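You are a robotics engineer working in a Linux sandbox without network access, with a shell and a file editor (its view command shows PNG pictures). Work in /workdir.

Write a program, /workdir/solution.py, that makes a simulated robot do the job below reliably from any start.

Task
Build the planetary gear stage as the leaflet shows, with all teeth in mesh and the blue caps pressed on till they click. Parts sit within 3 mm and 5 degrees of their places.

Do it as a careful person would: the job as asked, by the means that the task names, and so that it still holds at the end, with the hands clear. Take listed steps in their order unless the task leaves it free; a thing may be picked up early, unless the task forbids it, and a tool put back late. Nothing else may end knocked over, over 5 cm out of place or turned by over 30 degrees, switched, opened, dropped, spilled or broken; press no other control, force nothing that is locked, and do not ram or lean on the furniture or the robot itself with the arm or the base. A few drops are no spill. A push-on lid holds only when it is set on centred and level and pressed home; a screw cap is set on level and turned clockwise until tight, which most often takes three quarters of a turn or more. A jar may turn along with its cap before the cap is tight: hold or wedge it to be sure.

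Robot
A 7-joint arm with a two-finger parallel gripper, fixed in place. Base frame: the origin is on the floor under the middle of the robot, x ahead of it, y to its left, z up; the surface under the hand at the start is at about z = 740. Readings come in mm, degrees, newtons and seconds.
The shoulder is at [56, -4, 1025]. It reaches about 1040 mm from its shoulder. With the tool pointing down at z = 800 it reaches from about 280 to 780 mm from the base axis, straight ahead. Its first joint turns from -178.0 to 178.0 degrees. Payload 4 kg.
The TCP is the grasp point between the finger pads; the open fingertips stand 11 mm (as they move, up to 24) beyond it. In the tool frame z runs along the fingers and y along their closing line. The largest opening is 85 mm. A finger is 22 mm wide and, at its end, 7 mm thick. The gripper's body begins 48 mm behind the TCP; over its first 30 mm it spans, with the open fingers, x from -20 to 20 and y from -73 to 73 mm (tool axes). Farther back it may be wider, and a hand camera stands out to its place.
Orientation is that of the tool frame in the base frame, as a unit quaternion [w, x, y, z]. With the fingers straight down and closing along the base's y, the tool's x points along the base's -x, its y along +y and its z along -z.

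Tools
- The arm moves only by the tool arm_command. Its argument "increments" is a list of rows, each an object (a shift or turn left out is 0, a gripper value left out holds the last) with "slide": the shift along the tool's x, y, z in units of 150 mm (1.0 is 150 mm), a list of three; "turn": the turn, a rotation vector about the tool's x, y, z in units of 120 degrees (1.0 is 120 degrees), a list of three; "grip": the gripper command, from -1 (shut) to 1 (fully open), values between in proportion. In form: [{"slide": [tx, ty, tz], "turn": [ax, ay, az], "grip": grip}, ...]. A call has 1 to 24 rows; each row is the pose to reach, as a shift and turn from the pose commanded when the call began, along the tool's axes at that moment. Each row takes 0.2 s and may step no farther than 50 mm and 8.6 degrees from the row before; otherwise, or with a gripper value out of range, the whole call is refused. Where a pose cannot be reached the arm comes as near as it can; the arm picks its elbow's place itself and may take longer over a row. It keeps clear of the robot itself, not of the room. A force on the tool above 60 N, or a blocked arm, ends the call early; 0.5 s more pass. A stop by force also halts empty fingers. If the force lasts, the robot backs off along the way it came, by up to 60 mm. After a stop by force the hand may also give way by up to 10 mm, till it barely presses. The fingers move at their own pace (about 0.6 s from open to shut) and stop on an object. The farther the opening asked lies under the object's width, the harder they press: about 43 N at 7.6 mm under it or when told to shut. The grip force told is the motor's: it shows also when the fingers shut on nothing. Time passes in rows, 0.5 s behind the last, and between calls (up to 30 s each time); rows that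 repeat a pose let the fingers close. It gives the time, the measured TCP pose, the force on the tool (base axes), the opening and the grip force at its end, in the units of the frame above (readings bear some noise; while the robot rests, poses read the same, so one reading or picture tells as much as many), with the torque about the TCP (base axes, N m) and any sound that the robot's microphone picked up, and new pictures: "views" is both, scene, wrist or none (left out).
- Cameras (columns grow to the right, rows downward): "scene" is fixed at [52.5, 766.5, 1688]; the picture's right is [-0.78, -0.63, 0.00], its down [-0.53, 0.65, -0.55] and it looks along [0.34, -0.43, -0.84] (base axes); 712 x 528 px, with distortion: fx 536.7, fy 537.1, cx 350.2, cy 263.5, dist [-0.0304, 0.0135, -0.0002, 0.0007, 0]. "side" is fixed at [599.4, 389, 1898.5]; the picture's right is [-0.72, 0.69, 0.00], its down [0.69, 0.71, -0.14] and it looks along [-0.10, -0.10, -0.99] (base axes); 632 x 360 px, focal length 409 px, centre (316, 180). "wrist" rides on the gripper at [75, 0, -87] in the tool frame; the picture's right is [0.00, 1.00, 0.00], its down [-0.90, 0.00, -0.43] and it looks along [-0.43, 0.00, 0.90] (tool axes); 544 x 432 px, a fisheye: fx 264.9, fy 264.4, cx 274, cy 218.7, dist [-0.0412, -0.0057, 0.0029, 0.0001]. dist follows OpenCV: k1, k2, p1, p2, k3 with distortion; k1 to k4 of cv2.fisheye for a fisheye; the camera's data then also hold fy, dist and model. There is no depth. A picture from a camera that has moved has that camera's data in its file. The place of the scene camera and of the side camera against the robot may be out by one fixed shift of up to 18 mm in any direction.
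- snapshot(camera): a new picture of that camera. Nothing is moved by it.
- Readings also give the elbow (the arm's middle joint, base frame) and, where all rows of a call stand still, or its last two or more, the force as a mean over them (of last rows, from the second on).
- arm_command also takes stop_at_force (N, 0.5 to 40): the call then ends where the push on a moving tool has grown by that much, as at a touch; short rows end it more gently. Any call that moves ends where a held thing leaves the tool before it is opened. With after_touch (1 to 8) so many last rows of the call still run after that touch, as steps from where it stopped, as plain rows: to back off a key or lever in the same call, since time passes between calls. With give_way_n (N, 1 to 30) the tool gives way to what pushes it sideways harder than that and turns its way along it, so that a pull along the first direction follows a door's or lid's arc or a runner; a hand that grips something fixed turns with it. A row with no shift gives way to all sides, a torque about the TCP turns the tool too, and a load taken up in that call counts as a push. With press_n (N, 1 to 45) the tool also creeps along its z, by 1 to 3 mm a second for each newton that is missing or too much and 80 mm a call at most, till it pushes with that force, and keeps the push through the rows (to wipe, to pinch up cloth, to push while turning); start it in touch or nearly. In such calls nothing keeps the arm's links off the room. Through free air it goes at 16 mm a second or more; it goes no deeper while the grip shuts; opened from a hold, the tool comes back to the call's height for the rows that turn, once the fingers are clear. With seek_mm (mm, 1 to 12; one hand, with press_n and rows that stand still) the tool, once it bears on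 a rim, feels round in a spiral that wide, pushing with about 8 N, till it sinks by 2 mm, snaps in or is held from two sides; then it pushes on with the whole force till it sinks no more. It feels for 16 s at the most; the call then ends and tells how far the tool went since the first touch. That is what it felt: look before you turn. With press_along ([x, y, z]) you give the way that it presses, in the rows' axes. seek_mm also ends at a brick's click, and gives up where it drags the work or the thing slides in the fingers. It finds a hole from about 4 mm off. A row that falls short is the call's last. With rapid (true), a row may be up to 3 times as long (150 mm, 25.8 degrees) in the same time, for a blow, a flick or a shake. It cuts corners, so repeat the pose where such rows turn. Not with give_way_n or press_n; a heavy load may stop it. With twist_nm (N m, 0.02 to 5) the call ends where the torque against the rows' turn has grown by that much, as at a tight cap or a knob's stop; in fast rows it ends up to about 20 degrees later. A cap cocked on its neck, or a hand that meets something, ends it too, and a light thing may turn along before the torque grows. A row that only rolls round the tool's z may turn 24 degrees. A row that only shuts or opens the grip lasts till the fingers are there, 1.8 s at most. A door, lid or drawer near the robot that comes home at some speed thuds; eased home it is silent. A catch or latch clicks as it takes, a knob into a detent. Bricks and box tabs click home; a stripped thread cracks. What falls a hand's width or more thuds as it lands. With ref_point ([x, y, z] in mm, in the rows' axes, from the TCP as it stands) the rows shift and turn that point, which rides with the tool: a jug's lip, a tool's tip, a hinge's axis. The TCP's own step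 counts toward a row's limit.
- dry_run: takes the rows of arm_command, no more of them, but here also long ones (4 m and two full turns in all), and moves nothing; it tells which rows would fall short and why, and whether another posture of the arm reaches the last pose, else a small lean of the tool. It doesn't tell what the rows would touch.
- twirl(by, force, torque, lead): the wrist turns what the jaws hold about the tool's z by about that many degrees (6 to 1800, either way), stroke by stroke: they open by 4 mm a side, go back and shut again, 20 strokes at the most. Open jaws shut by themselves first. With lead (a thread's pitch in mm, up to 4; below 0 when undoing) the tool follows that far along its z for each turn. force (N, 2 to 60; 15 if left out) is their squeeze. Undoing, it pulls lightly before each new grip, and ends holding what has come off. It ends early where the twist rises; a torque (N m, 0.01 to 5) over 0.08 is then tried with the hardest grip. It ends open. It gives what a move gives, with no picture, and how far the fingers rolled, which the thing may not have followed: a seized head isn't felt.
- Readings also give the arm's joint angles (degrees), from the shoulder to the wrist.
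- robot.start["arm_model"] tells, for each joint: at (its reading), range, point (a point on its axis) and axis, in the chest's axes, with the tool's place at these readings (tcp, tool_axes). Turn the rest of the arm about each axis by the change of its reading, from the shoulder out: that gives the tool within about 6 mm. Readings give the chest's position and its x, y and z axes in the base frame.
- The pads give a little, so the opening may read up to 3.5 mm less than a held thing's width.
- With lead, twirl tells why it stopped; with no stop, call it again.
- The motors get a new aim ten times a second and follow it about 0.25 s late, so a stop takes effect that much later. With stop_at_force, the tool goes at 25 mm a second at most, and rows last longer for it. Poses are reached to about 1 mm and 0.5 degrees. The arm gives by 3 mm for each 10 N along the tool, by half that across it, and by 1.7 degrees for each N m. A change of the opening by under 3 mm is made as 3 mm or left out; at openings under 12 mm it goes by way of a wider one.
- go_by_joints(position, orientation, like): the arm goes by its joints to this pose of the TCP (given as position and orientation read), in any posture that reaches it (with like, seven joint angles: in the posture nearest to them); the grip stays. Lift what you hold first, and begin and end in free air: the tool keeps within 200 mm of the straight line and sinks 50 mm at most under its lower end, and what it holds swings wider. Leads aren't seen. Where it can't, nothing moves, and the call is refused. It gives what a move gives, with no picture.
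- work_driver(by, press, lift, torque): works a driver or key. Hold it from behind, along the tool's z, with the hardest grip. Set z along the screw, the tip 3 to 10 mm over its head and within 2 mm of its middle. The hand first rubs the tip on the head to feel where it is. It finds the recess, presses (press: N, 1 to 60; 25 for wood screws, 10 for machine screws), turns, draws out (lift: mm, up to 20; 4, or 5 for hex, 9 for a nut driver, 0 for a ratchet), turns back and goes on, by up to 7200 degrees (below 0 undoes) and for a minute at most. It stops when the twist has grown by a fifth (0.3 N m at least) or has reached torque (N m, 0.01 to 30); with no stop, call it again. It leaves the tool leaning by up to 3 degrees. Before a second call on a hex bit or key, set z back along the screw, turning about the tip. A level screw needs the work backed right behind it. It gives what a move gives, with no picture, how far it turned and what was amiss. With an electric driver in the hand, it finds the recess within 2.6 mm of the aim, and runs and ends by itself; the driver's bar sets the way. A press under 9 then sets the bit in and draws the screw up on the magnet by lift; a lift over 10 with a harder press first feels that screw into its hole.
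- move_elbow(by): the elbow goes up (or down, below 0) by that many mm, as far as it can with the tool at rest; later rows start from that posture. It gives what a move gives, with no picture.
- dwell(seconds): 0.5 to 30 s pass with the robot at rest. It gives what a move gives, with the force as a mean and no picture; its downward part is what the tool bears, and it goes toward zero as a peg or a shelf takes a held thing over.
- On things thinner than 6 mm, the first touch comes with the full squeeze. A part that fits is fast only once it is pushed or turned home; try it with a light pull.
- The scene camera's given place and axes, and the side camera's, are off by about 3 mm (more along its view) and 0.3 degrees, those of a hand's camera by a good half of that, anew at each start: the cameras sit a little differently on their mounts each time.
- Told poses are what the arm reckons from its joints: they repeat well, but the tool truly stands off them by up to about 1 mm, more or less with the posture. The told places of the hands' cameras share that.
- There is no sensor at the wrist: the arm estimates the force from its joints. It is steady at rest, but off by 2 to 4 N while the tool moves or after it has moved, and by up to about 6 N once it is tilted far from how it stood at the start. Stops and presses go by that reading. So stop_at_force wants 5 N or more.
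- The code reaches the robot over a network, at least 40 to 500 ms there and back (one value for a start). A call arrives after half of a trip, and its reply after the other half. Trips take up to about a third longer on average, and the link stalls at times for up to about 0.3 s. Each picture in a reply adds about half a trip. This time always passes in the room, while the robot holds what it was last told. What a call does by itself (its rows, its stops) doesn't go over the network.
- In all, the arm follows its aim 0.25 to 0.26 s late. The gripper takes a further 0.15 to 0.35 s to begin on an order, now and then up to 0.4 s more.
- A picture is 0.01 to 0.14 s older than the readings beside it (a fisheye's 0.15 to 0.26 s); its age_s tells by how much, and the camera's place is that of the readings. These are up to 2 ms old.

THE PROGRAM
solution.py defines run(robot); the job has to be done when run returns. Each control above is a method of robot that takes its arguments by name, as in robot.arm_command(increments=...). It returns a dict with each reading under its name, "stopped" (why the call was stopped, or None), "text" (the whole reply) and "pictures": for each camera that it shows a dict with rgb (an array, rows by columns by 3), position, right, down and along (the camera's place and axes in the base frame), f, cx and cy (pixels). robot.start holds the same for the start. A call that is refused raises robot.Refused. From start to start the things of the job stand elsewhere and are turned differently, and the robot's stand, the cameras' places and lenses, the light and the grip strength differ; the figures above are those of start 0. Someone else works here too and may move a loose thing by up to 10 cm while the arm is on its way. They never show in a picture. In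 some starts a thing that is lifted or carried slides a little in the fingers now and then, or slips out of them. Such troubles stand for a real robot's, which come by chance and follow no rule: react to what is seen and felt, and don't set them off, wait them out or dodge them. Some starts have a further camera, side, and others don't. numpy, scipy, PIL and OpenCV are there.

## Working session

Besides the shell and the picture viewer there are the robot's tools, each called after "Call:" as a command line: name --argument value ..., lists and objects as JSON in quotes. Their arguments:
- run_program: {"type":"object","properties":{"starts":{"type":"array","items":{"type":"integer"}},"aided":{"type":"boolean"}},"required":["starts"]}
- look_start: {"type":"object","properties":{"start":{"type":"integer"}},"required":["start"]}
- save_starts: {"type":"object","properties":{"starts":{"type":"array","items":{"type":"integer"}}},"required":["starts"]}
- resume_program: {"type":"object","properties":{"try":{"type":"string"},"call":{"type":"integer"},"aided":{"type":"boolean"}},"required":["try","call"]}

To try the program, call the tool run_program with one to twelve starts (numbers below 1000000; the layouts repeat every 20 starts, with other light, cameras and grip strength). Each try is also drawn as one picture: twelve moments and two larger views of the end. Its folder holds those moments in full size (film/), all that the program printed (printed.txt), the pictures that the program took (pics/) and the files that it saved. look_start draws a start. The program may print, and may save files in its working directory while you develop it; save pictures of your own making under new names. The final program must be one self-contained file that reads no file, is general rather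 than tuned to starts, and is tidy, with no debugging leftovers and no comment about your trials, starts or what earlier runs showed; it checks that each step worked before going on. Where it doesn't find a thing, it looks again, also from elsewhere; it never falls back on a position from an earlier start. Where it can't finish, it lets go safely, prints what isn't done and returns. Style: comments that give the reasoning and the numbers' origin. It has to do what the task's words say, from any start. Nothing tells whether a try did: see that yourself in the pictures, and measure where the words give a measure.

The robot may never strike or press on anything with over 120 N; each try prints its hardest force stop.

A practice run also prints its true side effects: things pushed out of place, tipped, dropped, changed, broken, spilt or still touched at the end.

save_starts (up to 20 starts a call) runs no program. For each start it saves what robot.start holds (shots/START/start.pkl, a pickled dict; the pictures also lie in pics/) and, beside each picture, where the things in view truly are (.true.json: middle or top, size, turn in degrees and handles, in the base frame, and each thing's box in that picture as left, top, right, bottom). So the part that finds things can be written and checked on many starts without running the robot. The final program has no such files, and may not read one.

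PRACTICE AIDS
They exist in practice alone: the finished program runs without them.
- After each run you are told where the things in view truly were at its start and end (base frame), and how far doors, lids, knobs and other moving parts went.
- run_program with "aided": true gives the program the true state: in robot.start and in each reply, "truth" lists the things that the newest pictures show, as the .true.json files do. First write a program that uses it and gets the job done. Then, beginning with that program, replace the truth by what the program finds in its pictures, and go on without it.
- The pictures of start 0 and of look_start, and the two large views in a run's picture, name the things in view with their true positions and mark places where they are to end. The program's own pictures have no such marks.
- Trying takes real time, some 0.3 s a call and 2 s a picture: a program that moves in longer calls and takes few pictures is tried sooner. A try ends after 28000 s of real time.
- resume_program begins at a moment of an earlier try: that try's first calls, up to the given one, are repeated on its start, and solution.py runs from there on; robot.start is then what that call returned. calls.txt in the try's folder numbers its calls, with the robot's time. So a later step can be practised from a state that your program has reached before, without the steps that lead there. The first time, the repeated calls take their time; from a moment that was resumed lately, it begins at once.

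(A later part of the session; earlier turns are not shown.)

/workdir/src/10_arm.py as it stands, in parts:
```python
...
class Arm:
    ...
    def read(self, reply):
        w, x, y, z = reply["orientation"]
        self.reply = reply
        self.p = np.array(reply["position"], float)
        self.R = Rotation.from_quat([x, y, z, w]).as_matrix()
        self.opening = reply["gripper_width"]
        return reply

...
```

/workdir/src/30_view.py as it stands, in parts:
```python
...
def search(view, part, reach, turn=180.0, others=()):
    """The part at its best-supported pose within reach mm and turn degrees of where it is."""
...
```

Call:
run_program --starts '[8,14,4,17,11,16]'

```text
start 8: the program ran to its end; ended at 726 s after 329 calls; force stops 0; side effects: none; picture: runs/010_start8/film.png
truly, at the start (base frame, mm): planet carrier middle [430.0, 376.0, 773.0], turned 137.0 degrees; sealed bearing middle [307.0, 328.0, 745.0], turned -109.0 degrees; sealed bearing middle [606.0, 89.0, 745.0], turned 85.0 degrees; sun gear middle [376.0, 217.0, 778.0], turned 29.0 degrees; bronze planet bush middle [839.0, 139.0, 755.0], turned -159.0 degrees; planet gear middle [204.0, 633.0, 752.0], turned 80.0 degrees; bronze planet bush middle [650.0, -32.0, 755.0], turned -53.0 degrees; planet gear middle [224.0, 501.0, 752.0], turned -102.0 degrees; bronze planet bush middle [716.0, 350.0, 755.0], turned -147.0 degrees; planet gear middle [115.0, 470.0, 752.0], turned -6.0 degrees; bronze planet bush middle [499.0, 167.0, 755.0], turned 5.0 degrees; planet gear middle [137.0, 557.0, 752.0], turned -179.0 degrees; ring gear middle [327.0, 567.0, 748.0], turned 41.0 degrees; carrier plate middle [197.0, 393.0, 749.0], turned 137.0 degrees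; coupling hub middle [549.0, 465.0, 754.0], turned -55.0 degrees; red coupling star middle [816.0, 80.0, 746.0], turned 69.0 degrees
truly, at the end (base frame, mm): planet carrier middle [430.0, 376.0, 773.0], turned 137.0 degrees; sealed bearing middle [430.0, 376.0, 759.0], turned -161.0 degrees; sealed bearing middle [430.0, 376.0, 807.0], turned 76.0 degrees; sun gear middle [430.0, 376.0, 792.0], turned 0.0 degrees; bronze planet bush middle [455.0, 352.0, 775.0], turned 148.0 degrees; planet gear middle [406.0, 351.0, 778.0], turned -123.0 degrees; bronze planet bush middle [406.0, 351.0, 775.0], turned -163.0 degrees; planet gear middle [454.0, 402.0, 778.0], turned -120.0 degrees; bronze planet bush middle [405.0, 400.0, 775.0], turned -38.0 degrees; planet gear middle [405.0, 400.0, 778.0], turned 36.0 degrees; bronze planet bush middle [454.0, 402.0, 775.0], turned 30.0 degrees; planet gear middle [455.0, 353.0, 778.0], turned 59.0 degrees; ring gear middle [430.0, 377.0, 774.0], turned -23.0 degrees; carrier plate middle [430.0, 376.0, 800.0], turned 47.0 degrees; coupling hub middle [430.0, 377.0, 827.0], turned -97.0 degrees; red coupling star middle [431.0, 377.0, 837.0], turned 83.0 degrees

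start 14: the program ran to its end; ended at 96 s after 20 calls; force stops 0; side effects: none; picture: runs/010_start14/film.png
truly, at the start (base frame, mm): planet carrier middle [529.0, 330.0, 773.0], turned -38.0 degrees; sealed bearing middle [705.0, 97.0, 745.0], turned 59.0 degrees; sealed bearing middle [391.0, 219.0, 745.0], turned -90.0 degrees; sun gear middle [817.0, -79.0, 778.0], turned -29.0 degrees; bronze planet bush middle [547.0, 21.0, 755.0], turned -56.0 degrees; planet gear middle [282.0, 598.0, 752.0], turned 110.0 degrees; bronze planet bush middle [483.0, 200.0, 755.0], turned 105.0 degrees; planet gear middle [222.0, 466.0, 752.0], turned 25.0 degrees; bronze planet bush middle [647.0, 43.0, 755.0], turned -80.0 degrees; planet gear middle [322.0, 536.0, 752.0], turned 43.0 degrees; bronze planet bush middle [552.0, 102.0, 755.0], turned -135.0 degrees; planet gear middle [157.0, 346.0, 752.0], turned -50.0 degrees; ring gear middle [403.0, 457.0, 748.0], turned -39.0 degrees; carrier plate middle [280.0, 385.0, 749.0], turned -135.0 degrees; coupling hub middle [517.0, 146.0, 754.0], turned -46.0 degrees; red coupling star middle [740.0, -148.0, 746.0], turned -98.0 degrees
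truly, at the end (base frame, mm): planet carrier middle [529.0, 330.0, 773.0], turned -38.0 degrees; sealed bearing middle [705.0, 97.0, 745.0], turned 59.0 degrees; sealed bearing middle [408.0, 153.0, 745.0], turned -90.0 degrees; sun gear middle [817.0, -79.0, 778.0], turned -29.0 degrees; bronze planet bush middle [547.0, 21.0, 755.0], turned -56.0 degrees; planet gear middle [282.0, 598.0, 752.0], turned 110.0 degrees; bronze planet bush middle [483.0, 200.0, 755.0], turned 105.0 degrees; planet gear middle [222.0, 466.0, 752.0], turned 25.0 degrees; bronze planet bush middle [647.0, 43.0, 755.0], turned -80.0 degrees; planet gear middle [322.0, 536.0, 752.0], turned 43.0 degrees; bronze planet bush middle [552.0, 102.0, 755.0], turned -135.0 degrees; planet gear middle [157.0, 346.0, 752.0], turned -50.0 degrees; ring gear middle [403.0, 457.0, 748.0], turned -39.0 degrees; carrier plate middle [280.0, 385.0, 749.0], turned -135.0 degrees; coupling hub middle [517.0, 146.0, 754.0], turned -46.0 degrees; red coupling star middle [740.0, -148.0, 746.0], turned -98.0 degrees
Traceback (most recent call last):
  File "solution.py", line 1024, in run
    build(robot)
    ~~~~~^^^^^^^
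  File "solution.py", line 1006, in build
    builder.fit(*step)
    ~~~~~~~~~~~^^^^^^^
  File "solution.py", line 954, in fit
    while not self.take(part, grip, [lean], phase):
              ~~~~~~~~~^^^^^^^^^^^^^^^^^^^^^^^^^^^
  File "solution.py", line 814, in take
    if not self.spot(part, views, 2.5, 4):
           ~~~~~~~~~^^^^^^^^^^^^^^^^^^^^^
  File "solution.py", line 783, in spot
    raise Trouble(f"lost a {part.kind}")
<run_path>.Trouble: lost a bearing

start 4: the program ran to its end; ended at 768 s after 329 calls; force stops 0; side effects: none; picture: runs/010_start4/film.png
truly, at the start (base frame, mm): planet carrier middle [443.0, 370.0, 773.0], turned -37.0 degrees; sealed bearing middle [286.0, 329.0, 745.0], turned 88.0 degrees; sealed bearing middle [351.0, 260.0, 745.0], turned 43.0 degrees; sun gear middle [748.0, 137.0, 778.0], turned 122.0 degrees; bronze planet bush middle [576.0, 435.0, 755.0], turned -92.0 degrees; planet gear middle [139.0, 502.0, 752.0], turned 89.0 degrees; bronze planet bush middle [646.0, 209.0, 755.0], turned -135.0 degrees; planet gear middle [69.0, 552.0, 752.0], turned -156.0 degrees; bronze planet bush middle [600.0, 197.0, 755.0], turned 117.0 degrees; planet gear middle [99.0, 648.0, 752.0], turned -78.0 degrees; bronze planet bush middle [669.0, -44.0, 755.0], turned -112.0 degrees; planet gear middle [203.0, 616.0, 752.0], turned -92.0 degrees; ring gear middle [350.0, 567.0, 748.0], turned -67.0 degrees; carrier plate middle [244.0, 443.0, 749.0], turned -67.0 degrees; coupling hub middle [753.0, 310.0, 754.0], turned 87.0 degrees; red coupling star middle [660.0, 393.0, 746.0], turned -104.0 degrees
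truly, at the end (base frame, mm): planet carrier middle [443.0, 370.0, 773.0], turned -37.0 degrees; sealed bearing middle [444.0, 371.0, 807.0], turned 40.0 degrees; sealed bearing middle [443.0, 371.0, 759.0], turned 10.0 degrees; sun gear middle [443.0, 371.0, 792.0], turned 113.0 degrees; bronze planet bush middle [471.0, 349.0, 775.0], turned -166.0 degrees; planet gear middle [471.0, 350.0, 778.0], turned -38.0 degrees; bronze planet bush middle [415.0, 391.0, 775.0], turned -13.0 degrees; planet gear middle [416.0, 392.0, 778.0], turned -105.0 degrees; bronze planet bush middle [464.0, 398.0, 775.0], turned 151.0 degrees; planet gear middle [422.0, 343.0, 778.0], turned 98.0 degrees; planet gear middle [465.0, 398.0, 778.0], turned -107.0 degrees; ring gear middle [444.0, 370.0, 774.0], turned -119.0 degrees; carrier plate middle [443.0, 371.0, 800.0], turned -127.0 degrees; coupling hub middle [444.0, 371.0, 827.0], turned 70.0 degrees; red coupling star middle [444.0, 371.0, 837.0], turned -49.0 degrees; blue pin cap middle [471.0, 349.0, 804.0], turned -62.0 degrees

start 17: the program ran to its end; ended at 701 s after 331 calls; force stops 0; side effects: none; picture: runs/010_start17/film.png
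truly, at the start (base frame, mm): planet carrier middle [468.0, 338.0, 773.0], turned 118.0 degrees; sealed bearing middle [277.0, 342.0, 745.0], turned 161.0 degrees; sealed bearing middle [518.0, 94.0, 745.0], turned -136.0 degrees; sun gear middle [398.0, 216.0, 778.0], turned -37.0 degrees; bronze planet bush middle [753.0, 398.0, 755.0], turned 91.0 degrees; planet gear middle [241.0, 553.0, 752.0], turned 149.0 degrees; bronze planet bush middle [624.0, 19.0, 755.0], turned 151.0 degrees; planet gear middle [239.0, 429.0, 752.0], turned -51.0 degrees; bronze planet bush middle [673.0, -78.0, 755.0], turned 43.0 degrees; planet gear middle [139.0, 585.0, 752.0], turned -57.0 degrees; bronze planet bush middle [630.0, 394.0, 755.0], turned -48.0 degrees; planet gear middle [154.0, 710.0, 752.0], turned 99.0 degrees; ring gear middle [375.0, 518.0, 748.0], turned -43.0 degrees; carrier plate middle [272.0, 687.0, 749.0], turned -38.0 degrees; coupling hub middle [585.0, 107.0, 754.0], turned -124.0 degrees; red coupling star middle [569.0, 237.0, 746.0], turned -21.0 degrees
truly, at the end (base frame, mm): planet carrier middle [468.0, 338.0, 773.0], turned 118.0 degrees; sealed bearing middle [468.0, 338.0, 759.0], turned 174.0 degrees; sealed bearing middle [468.0, 338.0, 807.0], turned -74.0 degrees; sun gear middle [468.0, 338.0, 792.0], turned 6.0 degrees; bronze planet bush middle [452.0, 369.0, 775.0], turned 170.0 degrees; planet gear middle [452.0, 369.0, 778.0], turned -160.0 degrees; bronze planet bush middle [438.0, 322.0, 775.0], turned -18.0 degrees; planet gear middle [500.0, 354.0, 778.0], turned -94.0 degrees; planet gear middle [437.0, 322.0, 778.0], turned 67.0 degrees; bronze planet bush middle [499.0, 354.0, 775.0], turned -59.0 degrees; planet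 gear middle [484.0, 307.0, 778.0], turned -47.0 degrees; ring gear middle [468.0, 337.0, 774.0], turned -33.0 degrees; carrier plate middle [468.0, 338.0, 800.0], turned -62.0 degrees; coupling hub middle [468.0, 338.0, 827.0], turned -62.0 degrees; red coupling star middle [469.0, 339.0, 837.0], turned -2.0 degrees; blue pin cap middle [485.0, 307.0, 804.0], turned 85.0 degrees

start 11: the program ran to its end; ended at 704 s after 319 calls; force stops 0; side effects: none; picture: runs/010_start11/film.png
truly, at the start (base frame, mm): planet carrier middle [488.0, 307.0, 773.0], turned 147.0 degrees; sealed bearing middle [433.0, 178.0, 745.0], turned -8.0 degrees; sealed bearing middle [609.0, 378.0, 745.0], turned 67.0 degrees; sun gear middle [527.0, 109.0, 778.0], turned -5.0 degrees; bronze planet bush middle [595.0, 191.0, 755.0], turned -49.0 degrees; planet gear middle [251.0, 493.0, 752.0], turned 114.0 degrees; bronze planet bush middle [840.0, 64.0, 755.0], turned -14.0 degrees; planet gear middle [333.0, 429.0, 752.0], turned -15.0 degrees; bronze planet bush middle [381.0, 234.0, 755.0], turned 43.0 degrees; planet gear middle [319.0, 597.0, 752.0], turned 174.0 degrees; bronze planet bush middle [749.0, 81.0, 755.0], turned -82.0 degrees; planet gear middle [218.0, 707.0, 752.0], turned -172.0 degrees; ring gear middle [414.0, 518.0, 748.0], turned -44.0 degrees; carrier plate middle [269.0, 334.0, 749.0], turned -151.0 degrees; coupling hub middle [564.0, 473.0, 754.0], turned -134.0 degrees; red coupling star middle [727.0, 180.0, 746.0], turned 24.0 degrees
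truly, at the end (base frame, mm): planet carrier middle [488.0, 307.0, 773.0], turned 147.0 degrees; sealed bearing middle [489.0, 307.0, 760.0], turned -22.0 degrees; sealed bearing middle [489.0, 307.0, 807.0], turned 44.0 degrees; sun gear middle [515.0, 197.0, 754.0], turned 19.0 degrees; bronze planet bush middle [508.0, 336.0, 775.0], turned -16.0 degrees; planet gear middle [508.0, 337.0, 778.0], turned 103.0 degrees; bronze planet bush middle [469.0, 278.0, 775.0], turned -140.0 degrees; planet gear middle [518.0, 288.0, 778.0], turned -107.0 degrees; bronze planet bush middle [518.0, 288.0, 775.0], turned -26.0 degrees; planet gear middle [459.0, 326.0, 778.0], turned -108.0 degrees; planet gear middle [470.0, 278.0, 778.0], turned -8.0 degrees; ring gear middle [449.0, 501.0, 748.0], turned -46.0 degrees; carrier plate middle [489.0, 307.0, 800.0], turned 147.0 degrees; coupling hub middle [488.0, 304.0, 827.0], turned -164.0 degrees; red coupling star middle [488.0, 304.0, 837.0], turned 16.0 degrees; blue pin cap middle [518.0, 288.0, 804.0], turned -60.0 degrees

start 16: the program ran to its end; ended at 741 s after 329 calls; force stops 0; side effects: none; picture: runs/010_start16/film.png
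truly, at the start (base frame, mm): planet carrier middle [597.0, 220.0, 773.0], turned -36.0 degrees; sealed bearing middle [743.0, 9.0, 745.0], turned 96.0 degrees; sealed bearing middle [462.0, 39.0, 745.0], turned -167.0 degrees; sun gear middle [498.0, 91.0, 778.0], turned -58.0 degrees; bronze planet bush middle [414.0, 107.0, 755.0], turned -82.0 degrees; planet gear middle [265.0, 314.0, 752.0], turned -12.0 degrees; bronze planet bush middle [536.0, 42.0, 755.0], turned -149.0 degrees; planet gear middle [470.0, 156.0, 752.0], turned 50.0 degrees; bronze planet bush middle [744.0, -96.0, 755.0], turned -171.0 degrees; planet gear middle [273.0, 434.0, 752.0], turned -158.0 degrees; bronze planet bush middle [572.0, -61.0, 755.0], turned 132.0 degrees; planet gear middle [348.0, 477.0, 752.0], turned 99.0 degrees; ring gear middle [437.0, 363.0, 748.0], turned 123.0 degrees; carrier plate middle [342.0, 241.0, 749.0], turned 158.0 degrees; coupling hub middle [651.0, -92.0, 754.0], turned 39.0 degrees; red coupling star middle [880.0, -52.0, 746.0], turned 108.0 degrees
truly, at the end (base frame, mm): planet carrier middle [597.0, 220.0, 773.0], turned -36.0 degrees; sealed bearing middle [597.0, 221.0, 807.0], turned 104.0 degrees; sealed bearing middle [597.0, 220.0, 759.0], turned 168.0 degrees; sun gear middle [597.0, 221.0, 792.0], turned -59.0 degrees; bronze planet bush middle [617.0, 249.0, 775.0], turned -47.0 degrees; planet gear middle [617.0, 249.0, 778.0], turned -19.0 degrees; bronze planet bush middle [625.0, 200.0, 775.0], turned 168.0 degrees; planet gear middle [625.0, 200.0, 778.0], turned 3.0 degrees; bronze planet bush middle [576.0, 192.0, 775.0], turned 68.0 degrees; planet gear middle [576.0, 192.0, 778.0], turned 2.0 degrees; bronze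 planet bush middle [569.0, 241.0, 775.0], turned -82.0 degrees; planet gear middle [569.0, 241.0, 778.0], turned -177.0 degrees; ring gear middle [597.0, 221.0, 774.0], turned 84.0 degrees; carrier plate middle [597.0, 221.0, 800.0], turned 144.0 degrees; coupling hub middle [597.0, 221.0, 827.0], turned 56.0 degrees; red coupling star middle [598.0, 221.0, 837.0], turned 116.0 degrees
```

```bash
cd /workdir; cat > lg.py <<'E'
import sys,re
t=open(sys.argv[1]).read()
t=t.replace("stopped in row","@").replace("the force on the tool changed by as much as was asked; the commanded pose now lies on the row's line, as far along as the tool got","touch").replace("; the commanded pose is now the measured one","").replace(" None","")
t=re.sub(r' +',' ',t).replace('[ ','[').replace(' ]',']')
keep=sys.argv[2] if len(sys.argv)>2 else '.'
out=''
for l in t.split('\n'):
    if l.startswith('=='): out+='\n'+l[3:]
    elif re.search(keep,l): out+=' |'+l.rstrip()
print(out)
E
python lg.py runs/010_start8/log.txt 'held|SEEK|press|phases|TRAVEL|MOVED|touch'; python lg.py runs/010_start4/log.txt 'SEEK|press|phases|TRAVEL|MOVED'
```

```text
bearing 88.3 | held [-0.44 -0.83 -0.] 0.1 0.95 0.90 | press [-0.06 0.39 0.21] [-5.5 -5.8 20.4]
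sun 115.7 | held [-0.58 -0.68 -0.] 0.5 0.67 0.64 | press [1.17 0.66 -0.04] [-5.4 -3.9 18.2]
bush 0 139.6 | held [0.28 0.04 -0.] -0.0 0.85 0.85 | press [0.86 0.57 -2.08] [-4.7 -5.3 17.6]
bush 1 168.3 | held [-0.2 -0.68 -0.04] -0.0 0.74 0.85 | held [-0.57 0.87 -0.01] -0.0 0.89 0.86 | press [-0. -0.12 -2.89] [-4. -5. 17.8]
bush 2 217.0 | held [-1.77 -0.42 -0.] -0.0 0.92 0.87 | press [0.25 0.54 -2.15] [-4.3 -3. 17.3]
bush 3 249.4 | held [0.36 -0.82 0.1] 0.0 0.25 0.42 | held [-1.06 -1.1 -0.] 0.0 0.84 0.85 | press [0.24 0.16 -1.57] [-5.7 -4. 18.4]
planet 0 297.9 | held [0.62 -0.03 -0.] 0.8 0.71 0.69 | press [0.77 0.82 -1.03] [-5.6 -3.5 18.2]
planet 1 325.3 | held [-1.11 1.25 0.] -0.1 0.72 0.71 | press [0.24 0.36 -0.92] [-4.7 -5.1 18.6]
planet 2 352.4 | held [-1.1 -0.25 0.] -0.8 0.78 0.79 | press [-0.1 0.38 -1.03] [-4.2 -4.1 18.3]
planet 3 386.6 | held [-0.69 -1. -0.] -0.7 0.71 0.70 | press [0.25 0.33 -1.31] [-5.2 -4.3 18.]
ring 418.5 | ring phases [0. 0.07 0.4 0.57] | ring phases [0. 0.07 0.4 0.57] | ring phases [0. 0.07 0.4 0.57] | ring phases [0. 0.07 0.4 0.57] | held [0.64 -0.81 -0.] -2.4 0.43 0.36 | ring phases [0. 0.07 0.4 0.57] | press [-0.51 -0.29 -0.53] [-6.9 -6. 14.4] | ring phases [0. 0.07 0.4 0.57] | ring phases [0. 0.07 0.4 0.57]
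plate 449.2 | held [-0.31 -0.63 -0.] 0.1 0.82 0.71 | press [0.62 -0.13 -2.09] [-3.4 -5.9 17.4]
cap 0 481.1 | held [-1.03 -1.11 -0.07] 0.0 0.49 0.59 | held [-0.7 0.07 0.] 0.0 0.30 0.47 | press [-0.26 -0.38 -3.03] [-9.5 -9.4 31.6] ['heard=snap']
cap 1 527.6 | held [-1.39 0.96 -0.] -0.0 0.26 0.47 | press [-1.16 -0.66 -3.86] [-9.3 -10.5 30.8]
cap 2 555.7 | held [-1.96 -0.45 -0.01] -0.0 0.37 0.68 | lower [0.1 -0.19 11.73] [-1.8 -0.7 1.9] @ 4: touch | SEEK [-0.8 -2.19 -1.97] @ 6: it sank and bears again, or is held from two sides ['heard=snap'] | press [-0.8 -1.69 -2.97] [-9.2 -7.2 32.]
cap 3 591.3 | held [-1.14 -1. -0.] -0.0 0.30 0.46 | press [0.07 -1.65 -3.3] [-9.7 -12.2 32.] ['heard=snap']
bearing 620.3 | held [-0.36 -0.76 0.] 0.1 1.00 0.95 | press [-0.12 0.23 0.54] [-6.9 -5.6 19.6]
hub 647.7 | held [-1.21 -0.24 -0.] -0.4 0.63 0.49 | press [-0.22 0.11 -1.69] [-5.1 -5.4 19.4]
star 675.4 | held [0.31 -0.72 0.06] -0.0 0.89 0.81 | held [0.16 -0.43 0.] 0.6 0.87 0.82 | press [1.06 0.81 -2.38] [-4.2 -4.6 18.2]

bearing 92.8 | press [-0.55 -0.04 -0.52] [-6.9 -4. 18.7]
sun 120.8 | press [0.51 0.48 0.2] [-5. -4.4 18.7]
bush 0 169.6 | press [0.16 0.29 -0.02] [-2. -1.6 19.6]
bush 1 199.1 | press [0.46 0.5 -0.11] [-4.1 -4.8 18.6]
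bush 2 227.6 | press [0.1 0.62 -0.03] [-3.3 -1.8 21.]
bush 3 259.1 | press [0.05 -0.05 0.17] [-5.2 -2.8 19.6]
planet 0 294.1 | press [0.3 0.33 -0.04] [-3.2 -3.3 18.]
planet 1 326.9 | press [0.33 0.42 -0.77] [-4.2 -3.7 19.]
planet 2 357.4 | press [0.43 0.78 -0.17] [-3.4 -4.8 18.2]
planet 3 387.8 | press [0.02 -0.01 -0.17] [-3.3 -3. 17.8]
ring 424.5 | ring phases [0. -0.44 -0.32 0.23] | ring phases [0. -0.44 -0.32 0.23] | ring phases [0. -0.44 -0.32 0.23] | ring phases [0. -0.44 -0.32 0.23] | ring phases [0. -0.44 -0.32 0.23] | press [0.98 0.81 -0.21] [-5. -2.9 15.4] | ring phases [0. -0.44 -0.32 0.23] | ring phases [0. -0.44 -0.32 0.23]
plate 458.2 | press [0.56 0.13 -1.23] [-5.1 -4.3 18.5]
cap 0 489.9 | press [-0.18 1.07 -2.86] [-9. -4.1 28.9] ['heard=snap']
cap 1 520.0 | press [0.89 -0.12 -3.52] [-4.4 -6.3 27.4] ['heard=snap']
cap 2 548.8 | press [1.74 0.44 -3.8] [-1.9 -4.7 30.2] ['heard=snap']
cap 3 579.4 | SEEK [0.82 1.69 -0.83] @ 6: it sank and bears again, or is held from two sides ['heard=snap'] | press [0.92 1.49 -1.03] [-9.7 -6.9 31.7]
bearing 637.3 | press [-0.03 0.66 -1.02] [-5. -3.9 19.6]
hub 667.2 | press [0.51 0.48 -1.23] [-4.9 -0.7 18.6]
star 717.8 | press [0.16 0.25 -1.32] [-5.2 -2.8 19.7]
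```

View /workdir/runs/010_start8/film.png

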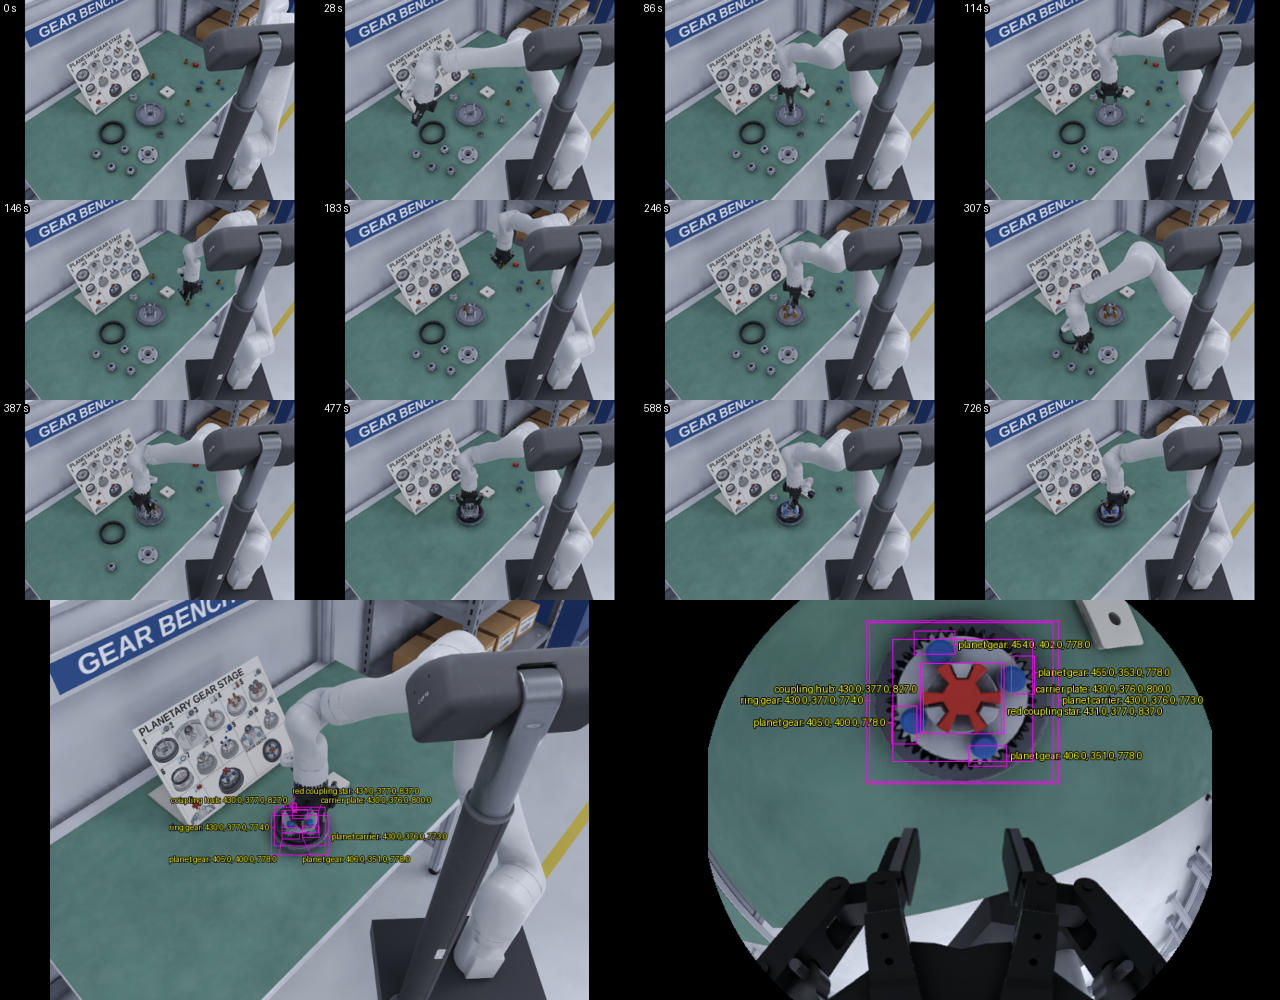

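```bash
cd /workdir && wc -l src/*.py && cat src/10_arm.py src/20_shapes.py
```

```text
  117 src/10_arm.py
  172 src/20_shapes.py
  216 src/30_view.py
  124 src/40_bench.py
  377 src/50_job.py
   21 src/90_dev.py
 1027 total
import functools
import math

import cv2
import numpy as np
from scipy import ndimage
from scipy.spatial.transform import Rotation

BENCH_Z = 740.0
SHOULDER = np.array([60.0, 0.0, 1025.0])
CAMERA_AT = np.array([75.0, 0.0, -87.0])
UP = np.array([0.0, 0.0, 1.0])


def wrap(angle, period=360.0):
    return (angle + period / 2) % period - period / 2


def towards(angle):
    return np.array([math.cos(math.radians(angle)), math.sin(math.radians(angle)), 0.0])


def spin(vector):
    return Rotation.from_rotvec(np.asarray(vector, float), degrees=True).as_matrix()


def spin_of(matrix):
    return Rotation.from_matrix(matrix).as_rotvec(degrees=True)


def bearing_of(point):
    return math.degrees(math.atan2(point[1] - SHOULDER[1], point[0] - SHOULDER[0]))


def range_of(point):
    return math.hypot(point[0] - SHOULDER[0], point[1] - SHOULDER[1])


def polar(distance, bearing, z):
    return np.array([*(SHOULDER + distance * towards(bearing))[:2], z])


def hand_axes(heading, lean=0.0):
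    return spin([0, 0, heading]) @ spin([0, -lean, 0]) @ np.diag([1.0, -1.0, -1.0])


def tip_length(opening):
    return float(np.interp(opening, [17, 30, 43, 64, 85], [24.0, 23.6, 22.1, 17.8, 11.0]))


def grip_value(opening):
    return float(np.interp(opening, [0, 3.6, 8.5, 17.0, 30.0, 42.4, 64.2, 85],
                           [-1, -0.9, -0.8, -0.6, -0.3, 0, 0.5, 1]))


class Arm:
    def __init__(self, robot):
        self.robot = robot
        self.read(robot.start)

    def read(self, reply):
        w, x, y, z = reply["orientation"]
        self.reply = reply
        self.p = np.array(reply["position"], float)
        self.R = Rotation.from_quat([x, y, z, w]).as_matrix()
        self.opening = reply["gripper_width"]
        return reply

    def reset_aim(self):
        self.aim_p, self.aim_R, self.samples = self.p.copy(), self.R.copy(), 1

    def raise_elbow(self, position):
        self.heading, self.lean = bearing_of(position), 0.0
        x, y, z, w = Rotation.from_matrix(hand_axes(self.heading)).as_quat()
        self.read(self.robot.go_by_joints(position=[float(v) for v in position], orientation=[w, x, y, z],
                                          like=[self.heading, 20, 0, 90, 0, 70, 0]))
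        self.aim_p, self.aim_R, self.samples = np.array(position, float), hand_axes(self.heading), 6

    def send(self, poses, opening=None, **options):
        rows = []
        for p, R in poses:
            rows.append({"slide": (self.aim_R.T @ (p - self.aim_p) / 150).tolist(),
                         "turn": (spin_of(self.aim_R.T @ R) / 120).tolist()})
            if opening is not None:
                rows[-1]["grip"] = grip_value(opening)
        reply = self.read(self.robot.arm_command(increments=rows, **options))
        p, R = poses[-1]
        if reply["stopped"] or np.linalg.norm(self.p - p) > 5 or "press_n" in options:
            self.reset_aim()
        else:
            self.samples = min(self.samples + 1, 8)
            self.aim_p = p + (self.p - p) / self.samples
            self.aim_R = spin(spin_of(self.R @ R.T) / self.samples) @ R
        return reply

    def path(self, stops, step=44.0):
        poses, last = [], np.array([range_of(self.aim_p), bearing_of(self.aim_p), self.aim_p[2], self.heading, self.lean])
        for p, heading, lean in stops:
            goal = np.array([range_of(p), bearing_of(p), p[2], heading, lean])
            d = goal - last
            length = math.sqrt(d[0] ** 2 + (math.radians(d[1]) * max(goal[0], last[0])) ** 2 + d[2] ** 2)
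            count = max(1, math.ceil(max(length / step, math.hypot(d[3], d[4]) / 7.5)))
            for i in range(1, count + 1):
                v = last + d * i / count
                poses.append((polar(*v[:3]), hand_axes(*v[3:])))
            last = goal
        return poses

    def go(self, *stops, opening=None, look=False):
        poses = self.path(stops)
        self.heading, self.lean = stops[-1][1:]
        if look:
            poses += poses[-1:] * 2
        while poses:
            now, poses = poses[:22], poses[22:]
            reply = self.send(now, opening, **({"views": "wrist"} if look and not poses else {}))
        return reply


class Pose:
    """Place and axes of a thing; a part's origin is the middle of its underside."""

    def __init__(self, p, R=None):
        self.p = np.array(p, float)
        self.R = np.eye(3) if R is None else R

    def __matmul__(self, other):
        return Pose(self.p + self.R @ other.p, self.R @ other.R)

    def inverse(self):
        return Pose(-self.R.T @ self.p, self.R.T)

    def place(self, points):
        return points @ self.R.T + self.p

    def local(self, points):
        return (points - self.p) @ self.R

    @property
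    def yaw(self):
        return math.degrees(math.atan2(self.R[1, 0], self.R[0, 0]))

    @property
    def tilt(self):
        return math.degrees(math.acos(np.clip(self.R[2, 2], -1, 1)))


def upright(p, yaw=0.0):
    return Pose(p, spin([0, 0, yaw]))


def circle(radius, centre=(0, 0)):
    a = np.linspace(0, 2 * math.pi, 180, endpoint=False)
    return np.stack([np.cos(a), np.sin(a)], 1) * radius + centre[:2]


def toothed(count, flank):
    """Outline with a tooth on the x axis; flank lists (radius, half width) from root to tip."""
    side = [(r, math.degrees(math.asin(w / r))) for r, w in flank]
    tooth = [(r, -a) for r, a in side] + side[::-1]
    return np.array([r * towards(a + 360 * k / count)[:2] for k in range(count) for r, a in tooth])


def sector(inner, outer, middle, half):
    arc = np.linspace(-half, half, 5)
    return np.array([outer * towards(middle + a)[:2] for a in arc]
                    + [inner * towards(middle - a)[:2] for a in arc])


def resample(outline, spacing):
    """Evenly spaced points of a closed outline and the outline's direction at each."""
    closed = np.vstack([outline, outline[:1]])
    length = np.r_[0, np.cumsum(np.linalg.norm(np.diff(closed, axis=0), axis=1))]
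    at = np.linspace(0, length[-1], max(24, round(length[-1] / spacing)), endpoint=False)
    point = lambda s: np.stack([np.interp(s % length[-1], length, closed[:, k]) for k in (0, 1)], 1)
    along = point(at + 0.4) - point(at - 0.4)
    return point(at), along / np.linalg.norm(along, axis=1, keepdims=True)


class Edge:
    """An anticlockwise outline at height z that shows in pictures; a number stands for a circle.

    sign: +1 if its inside looks brighter than its outside, -1 if darker, 0 if that changes with the
    light.  With `down_to` it is a round wall instead, whose two sides show from z down to there.
    """

    def __init__(self, outline, z, sign=0, weight=1.0, channel=None, down_to=None):
        self.outline = circle(outline) if np.isscalar(outline) else outline
        self.z, self.sign, self.weight, self.channel, self.down_to = z, sign, weight, channel, down_to


class Shape:
    """A part: a height map for what it hides or stands in the way of, and its edges for fitting.

    period: the turn (degrees) after which it looks the same, 0 if round.  steps: (outline, height)
    from the outside in, each painted over the earlier ones.
    """
    CELL = 0.25

    def __init__(self, colour, period, steps, edges):
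        steps = [(circle(outline) if np.isscalar(outline) else outline, height) for outline, height in steps]
        self.colour, self.period, self.level = colour, period, steps[0][1]
        self.columns = [(np.linalg.norm(outline, axis=1).max(), height) for outline, height in steps]
        self.radius, self.height = np.max(self.columns, axis=0)
        self.half = int(self.radius / self.CELL) + 4
        self.map = np.zeros((2 * self.half + 1,) * 2, np.float32)
        for outline, height in steps:
            cv2.fillPoly(self.map, [np.round((outline / self.CELL + self.half) * 16).astype(np.int32)],
                         float(height), shift=4)
        # Shrunk a little, so that no edge counts as hidden by the very wall that it lies on.
        self.map = cv2.erode(self.map, cv2.getStructuringElement(cv2.MORPH_ELLIPSE, (7, 7)))
        self.rims, self.walls = [], []
        for edge in edges:
            traits = [edge.sign, edge.weight, CHANNELS.index(edge.channel or colour)]
            if edge.down_to is None:
                points, along = resample(edge.outline, max(1.0, self.radius / 45))
                self.rims.append(np.array([[*p, edge.z, *a, 0, *traits] for p, a in zip(points, along)]))
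            else:
                centre = edge.outline.mean(0)
                self.walls.append((centre, np.linalg.norm(edge.outline[0] - centre), edge.down_to, edge.z, traits))

    def top(self, points):
        cells = np.clip(np.rint(points[..., :2] / self.CELL).astype(int) + self.half, 0, 2 * self.half)
        return self.map[cells[..., 1], cells[..., 0]]

    def hides(self, points, eye):
        """Which of the points (part's frame) this part hides from an eye above it."""
        low = np.maximum(points[:, 2:], 0)
        z = low + np.arange(0.7, max(self.height - low.min(initial=self.height), 1), 1.5)
        along = (z - points[:, 2:]) / np.maximum(eye[2] - points[:, 2:], 1e-6)
        return (self.top(points[:, None, :2] + along[..., None] * (eye - points)[:, None, :2]) > z).any(1)

    def edges(self, eye):
        """Rows of (point, direction, sign, weight, channel) that show from this eye (part's frame)."""
        rows = list(self.rims)
        for centre, radius, low, high, traits in self.walls:
            away = eye[:2] - centre
            distance = np.linalg.norm(away)
            if distance < 3 * radius:
                continue
            z = np.arange(low, high, 1.5)
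            for side in (1, -1):
                angle = math.degrees(math.atan2(away[1], away[0]) + side * math.acos(radius / distance))
                row = [*(centre + radius * towards(angle)[:2]), 0, 0, 0, side, *traits]
                rows.append(np.tile(row, (len(z), 1)) + np.outer(z, np.eye(9)[2]))
        return np.vstack(rows)


# Weights of red, green and blue, each divided by the mat's own, that set a material off from the mat.
CHANNEL_WEIGHTS = {"steel": (0.7, -0.3, 0.3), "dark": (1.5, -3.0, 1.5), "bronze": (1.0, -0.3, -0.5),
                   "blue": (-0.2, -0.8, 1.0), "red": (0.8, -0.6, 0.0)}
CHANNELS = list(CHANNEL_WEIGHTS)

PIN_CIRCLE = 35.0
PIN_ANGLES = (0, 90, 180, 270)
PINS = [PIN_CIRCLE * towards(angle) for angle in PIN_ANGLES]
SUN_TEETH = toothed(12, [(12.0, 1.7), (14, 2.0), (15.2, 1.8), (17.2, 0.65)])
PLANET_TEETH = toothed(16, [(17.0, 1.95), (18.8, 2.05), (20.2, 1.8), (22.2, 0.7)])
RING_GAPS = toothed(44, [(52.8, 3.05), (55.2, 2.1), (58, 0.7)])
JAWS = [sector(10.5, 19.7, angle, 15) for angle in (0, 120, 240)]
STAR_ARMS = toothed(6, [(9.7, 2.0), (20.1, 3.8)])
SHAPES = {
    "carrier": Shape("steel", 90, [(74, 26), (59, 20), (18, 14), (10.8, 8), *[(circle(5, p), 64) for p in PINS],
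                                   *[(circle(3.4, p), 66) for p in PINS]],
                     [Edge(75, 24.2, +1, channel="dark"), Edge(58.6, 20.5, +1, 0.3), Edge(10.8, 13.5, -1),
                      *[Edge(circle(3.4, p), 66) for p in PINS],
                      *[Edge(circle(5, p), 63, weight=0.5, down_to=22) for p in PINS]]),
    "bearing": Shape("steel", 0, [(17.5, 11), (7.5, 0)],
                     [Edge(17.4, 10.4, +1, 0.5), Edge(14.6, 10.8, -1), Edge(10.4, 10.6, +1), Edge(7.7, 10.2, -1, 0.3)]),
    "sun": Shape("steel", 30, [(SUN_TEETH, 25), (7.4, 73), (6, 75)], [Edge(SUN_TEETH, 25, +1), Edge(6, 75)]),
    "bush": Shape("bronze", 0, [(11, 6), (8, 29), (7.2, 30.5), (5, 0)],
                  [Edge(11, 5.3, +1, 0.5), Edge(7.2, 30.5, +1), Edge(4.9, 30.7, -1)]),
    "planet": Shape("steel", 22.5, [(PLANET_TEETH, 14), (13, 24), (8.2, 0)],
                    [Edge(PLANET_TEETH, 13.7, +1), Edge(12.2, 24, +1, 0.3), Edge(8.2, 24, -1)]),
    "ring": Shape("dark", 360 / 44, [(66, 16), (RING_GAPS, 0)], [Edge(66, 15.7, +1), Edge(RING_GAPS, 15.7, -1)]),
    "plate": Shape("steel", 90, [(46, 6), (22, 18), (17.8, 12), (13, 6), (9, 0), *[(circle(5.3, p), 0) for p in PINS]],
                   [Edge(45.9, 5.6, +1), Edge(21.7, 17.5, +1, 0.3), Edge(18.1, 17.2, -1, 0.5), Edge(8.8, 5.5, -1, 0.5),
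                    *[Edge(circle(5.3, p), 5.7, -1) for p in PINS]]),
    "cap": Shape("blue", 0, [(9, 11.5), (6, 14)],
                 [Edge(9.1, 1.2, +1), Edge(9.1, 11.3, +1), Edge(6, 14, +1, 0.5, "steel")]),
    "hub": Shape("steel", 120, [(20, 17), (7.5, 0), *[(jaw, 29) for jaw in JAWS]],
                 [Edge(20, 17, +1), Edge(7.4, 17, -1), *[Edge(jaw, 28.5, +1, 0.7) for jaw in JAWS]]),
    "star": Shape("red", 60, [(STAR_ARMS, 12.5)], [Edge(STAR_ARMS, 12.5, +1)]),
}


class Part:
    def __init__(self, kind, pose, support=1.0):
        self.kind, self.shape, self.pose, self.support = kind, SHAPES[kind], pose, support
```

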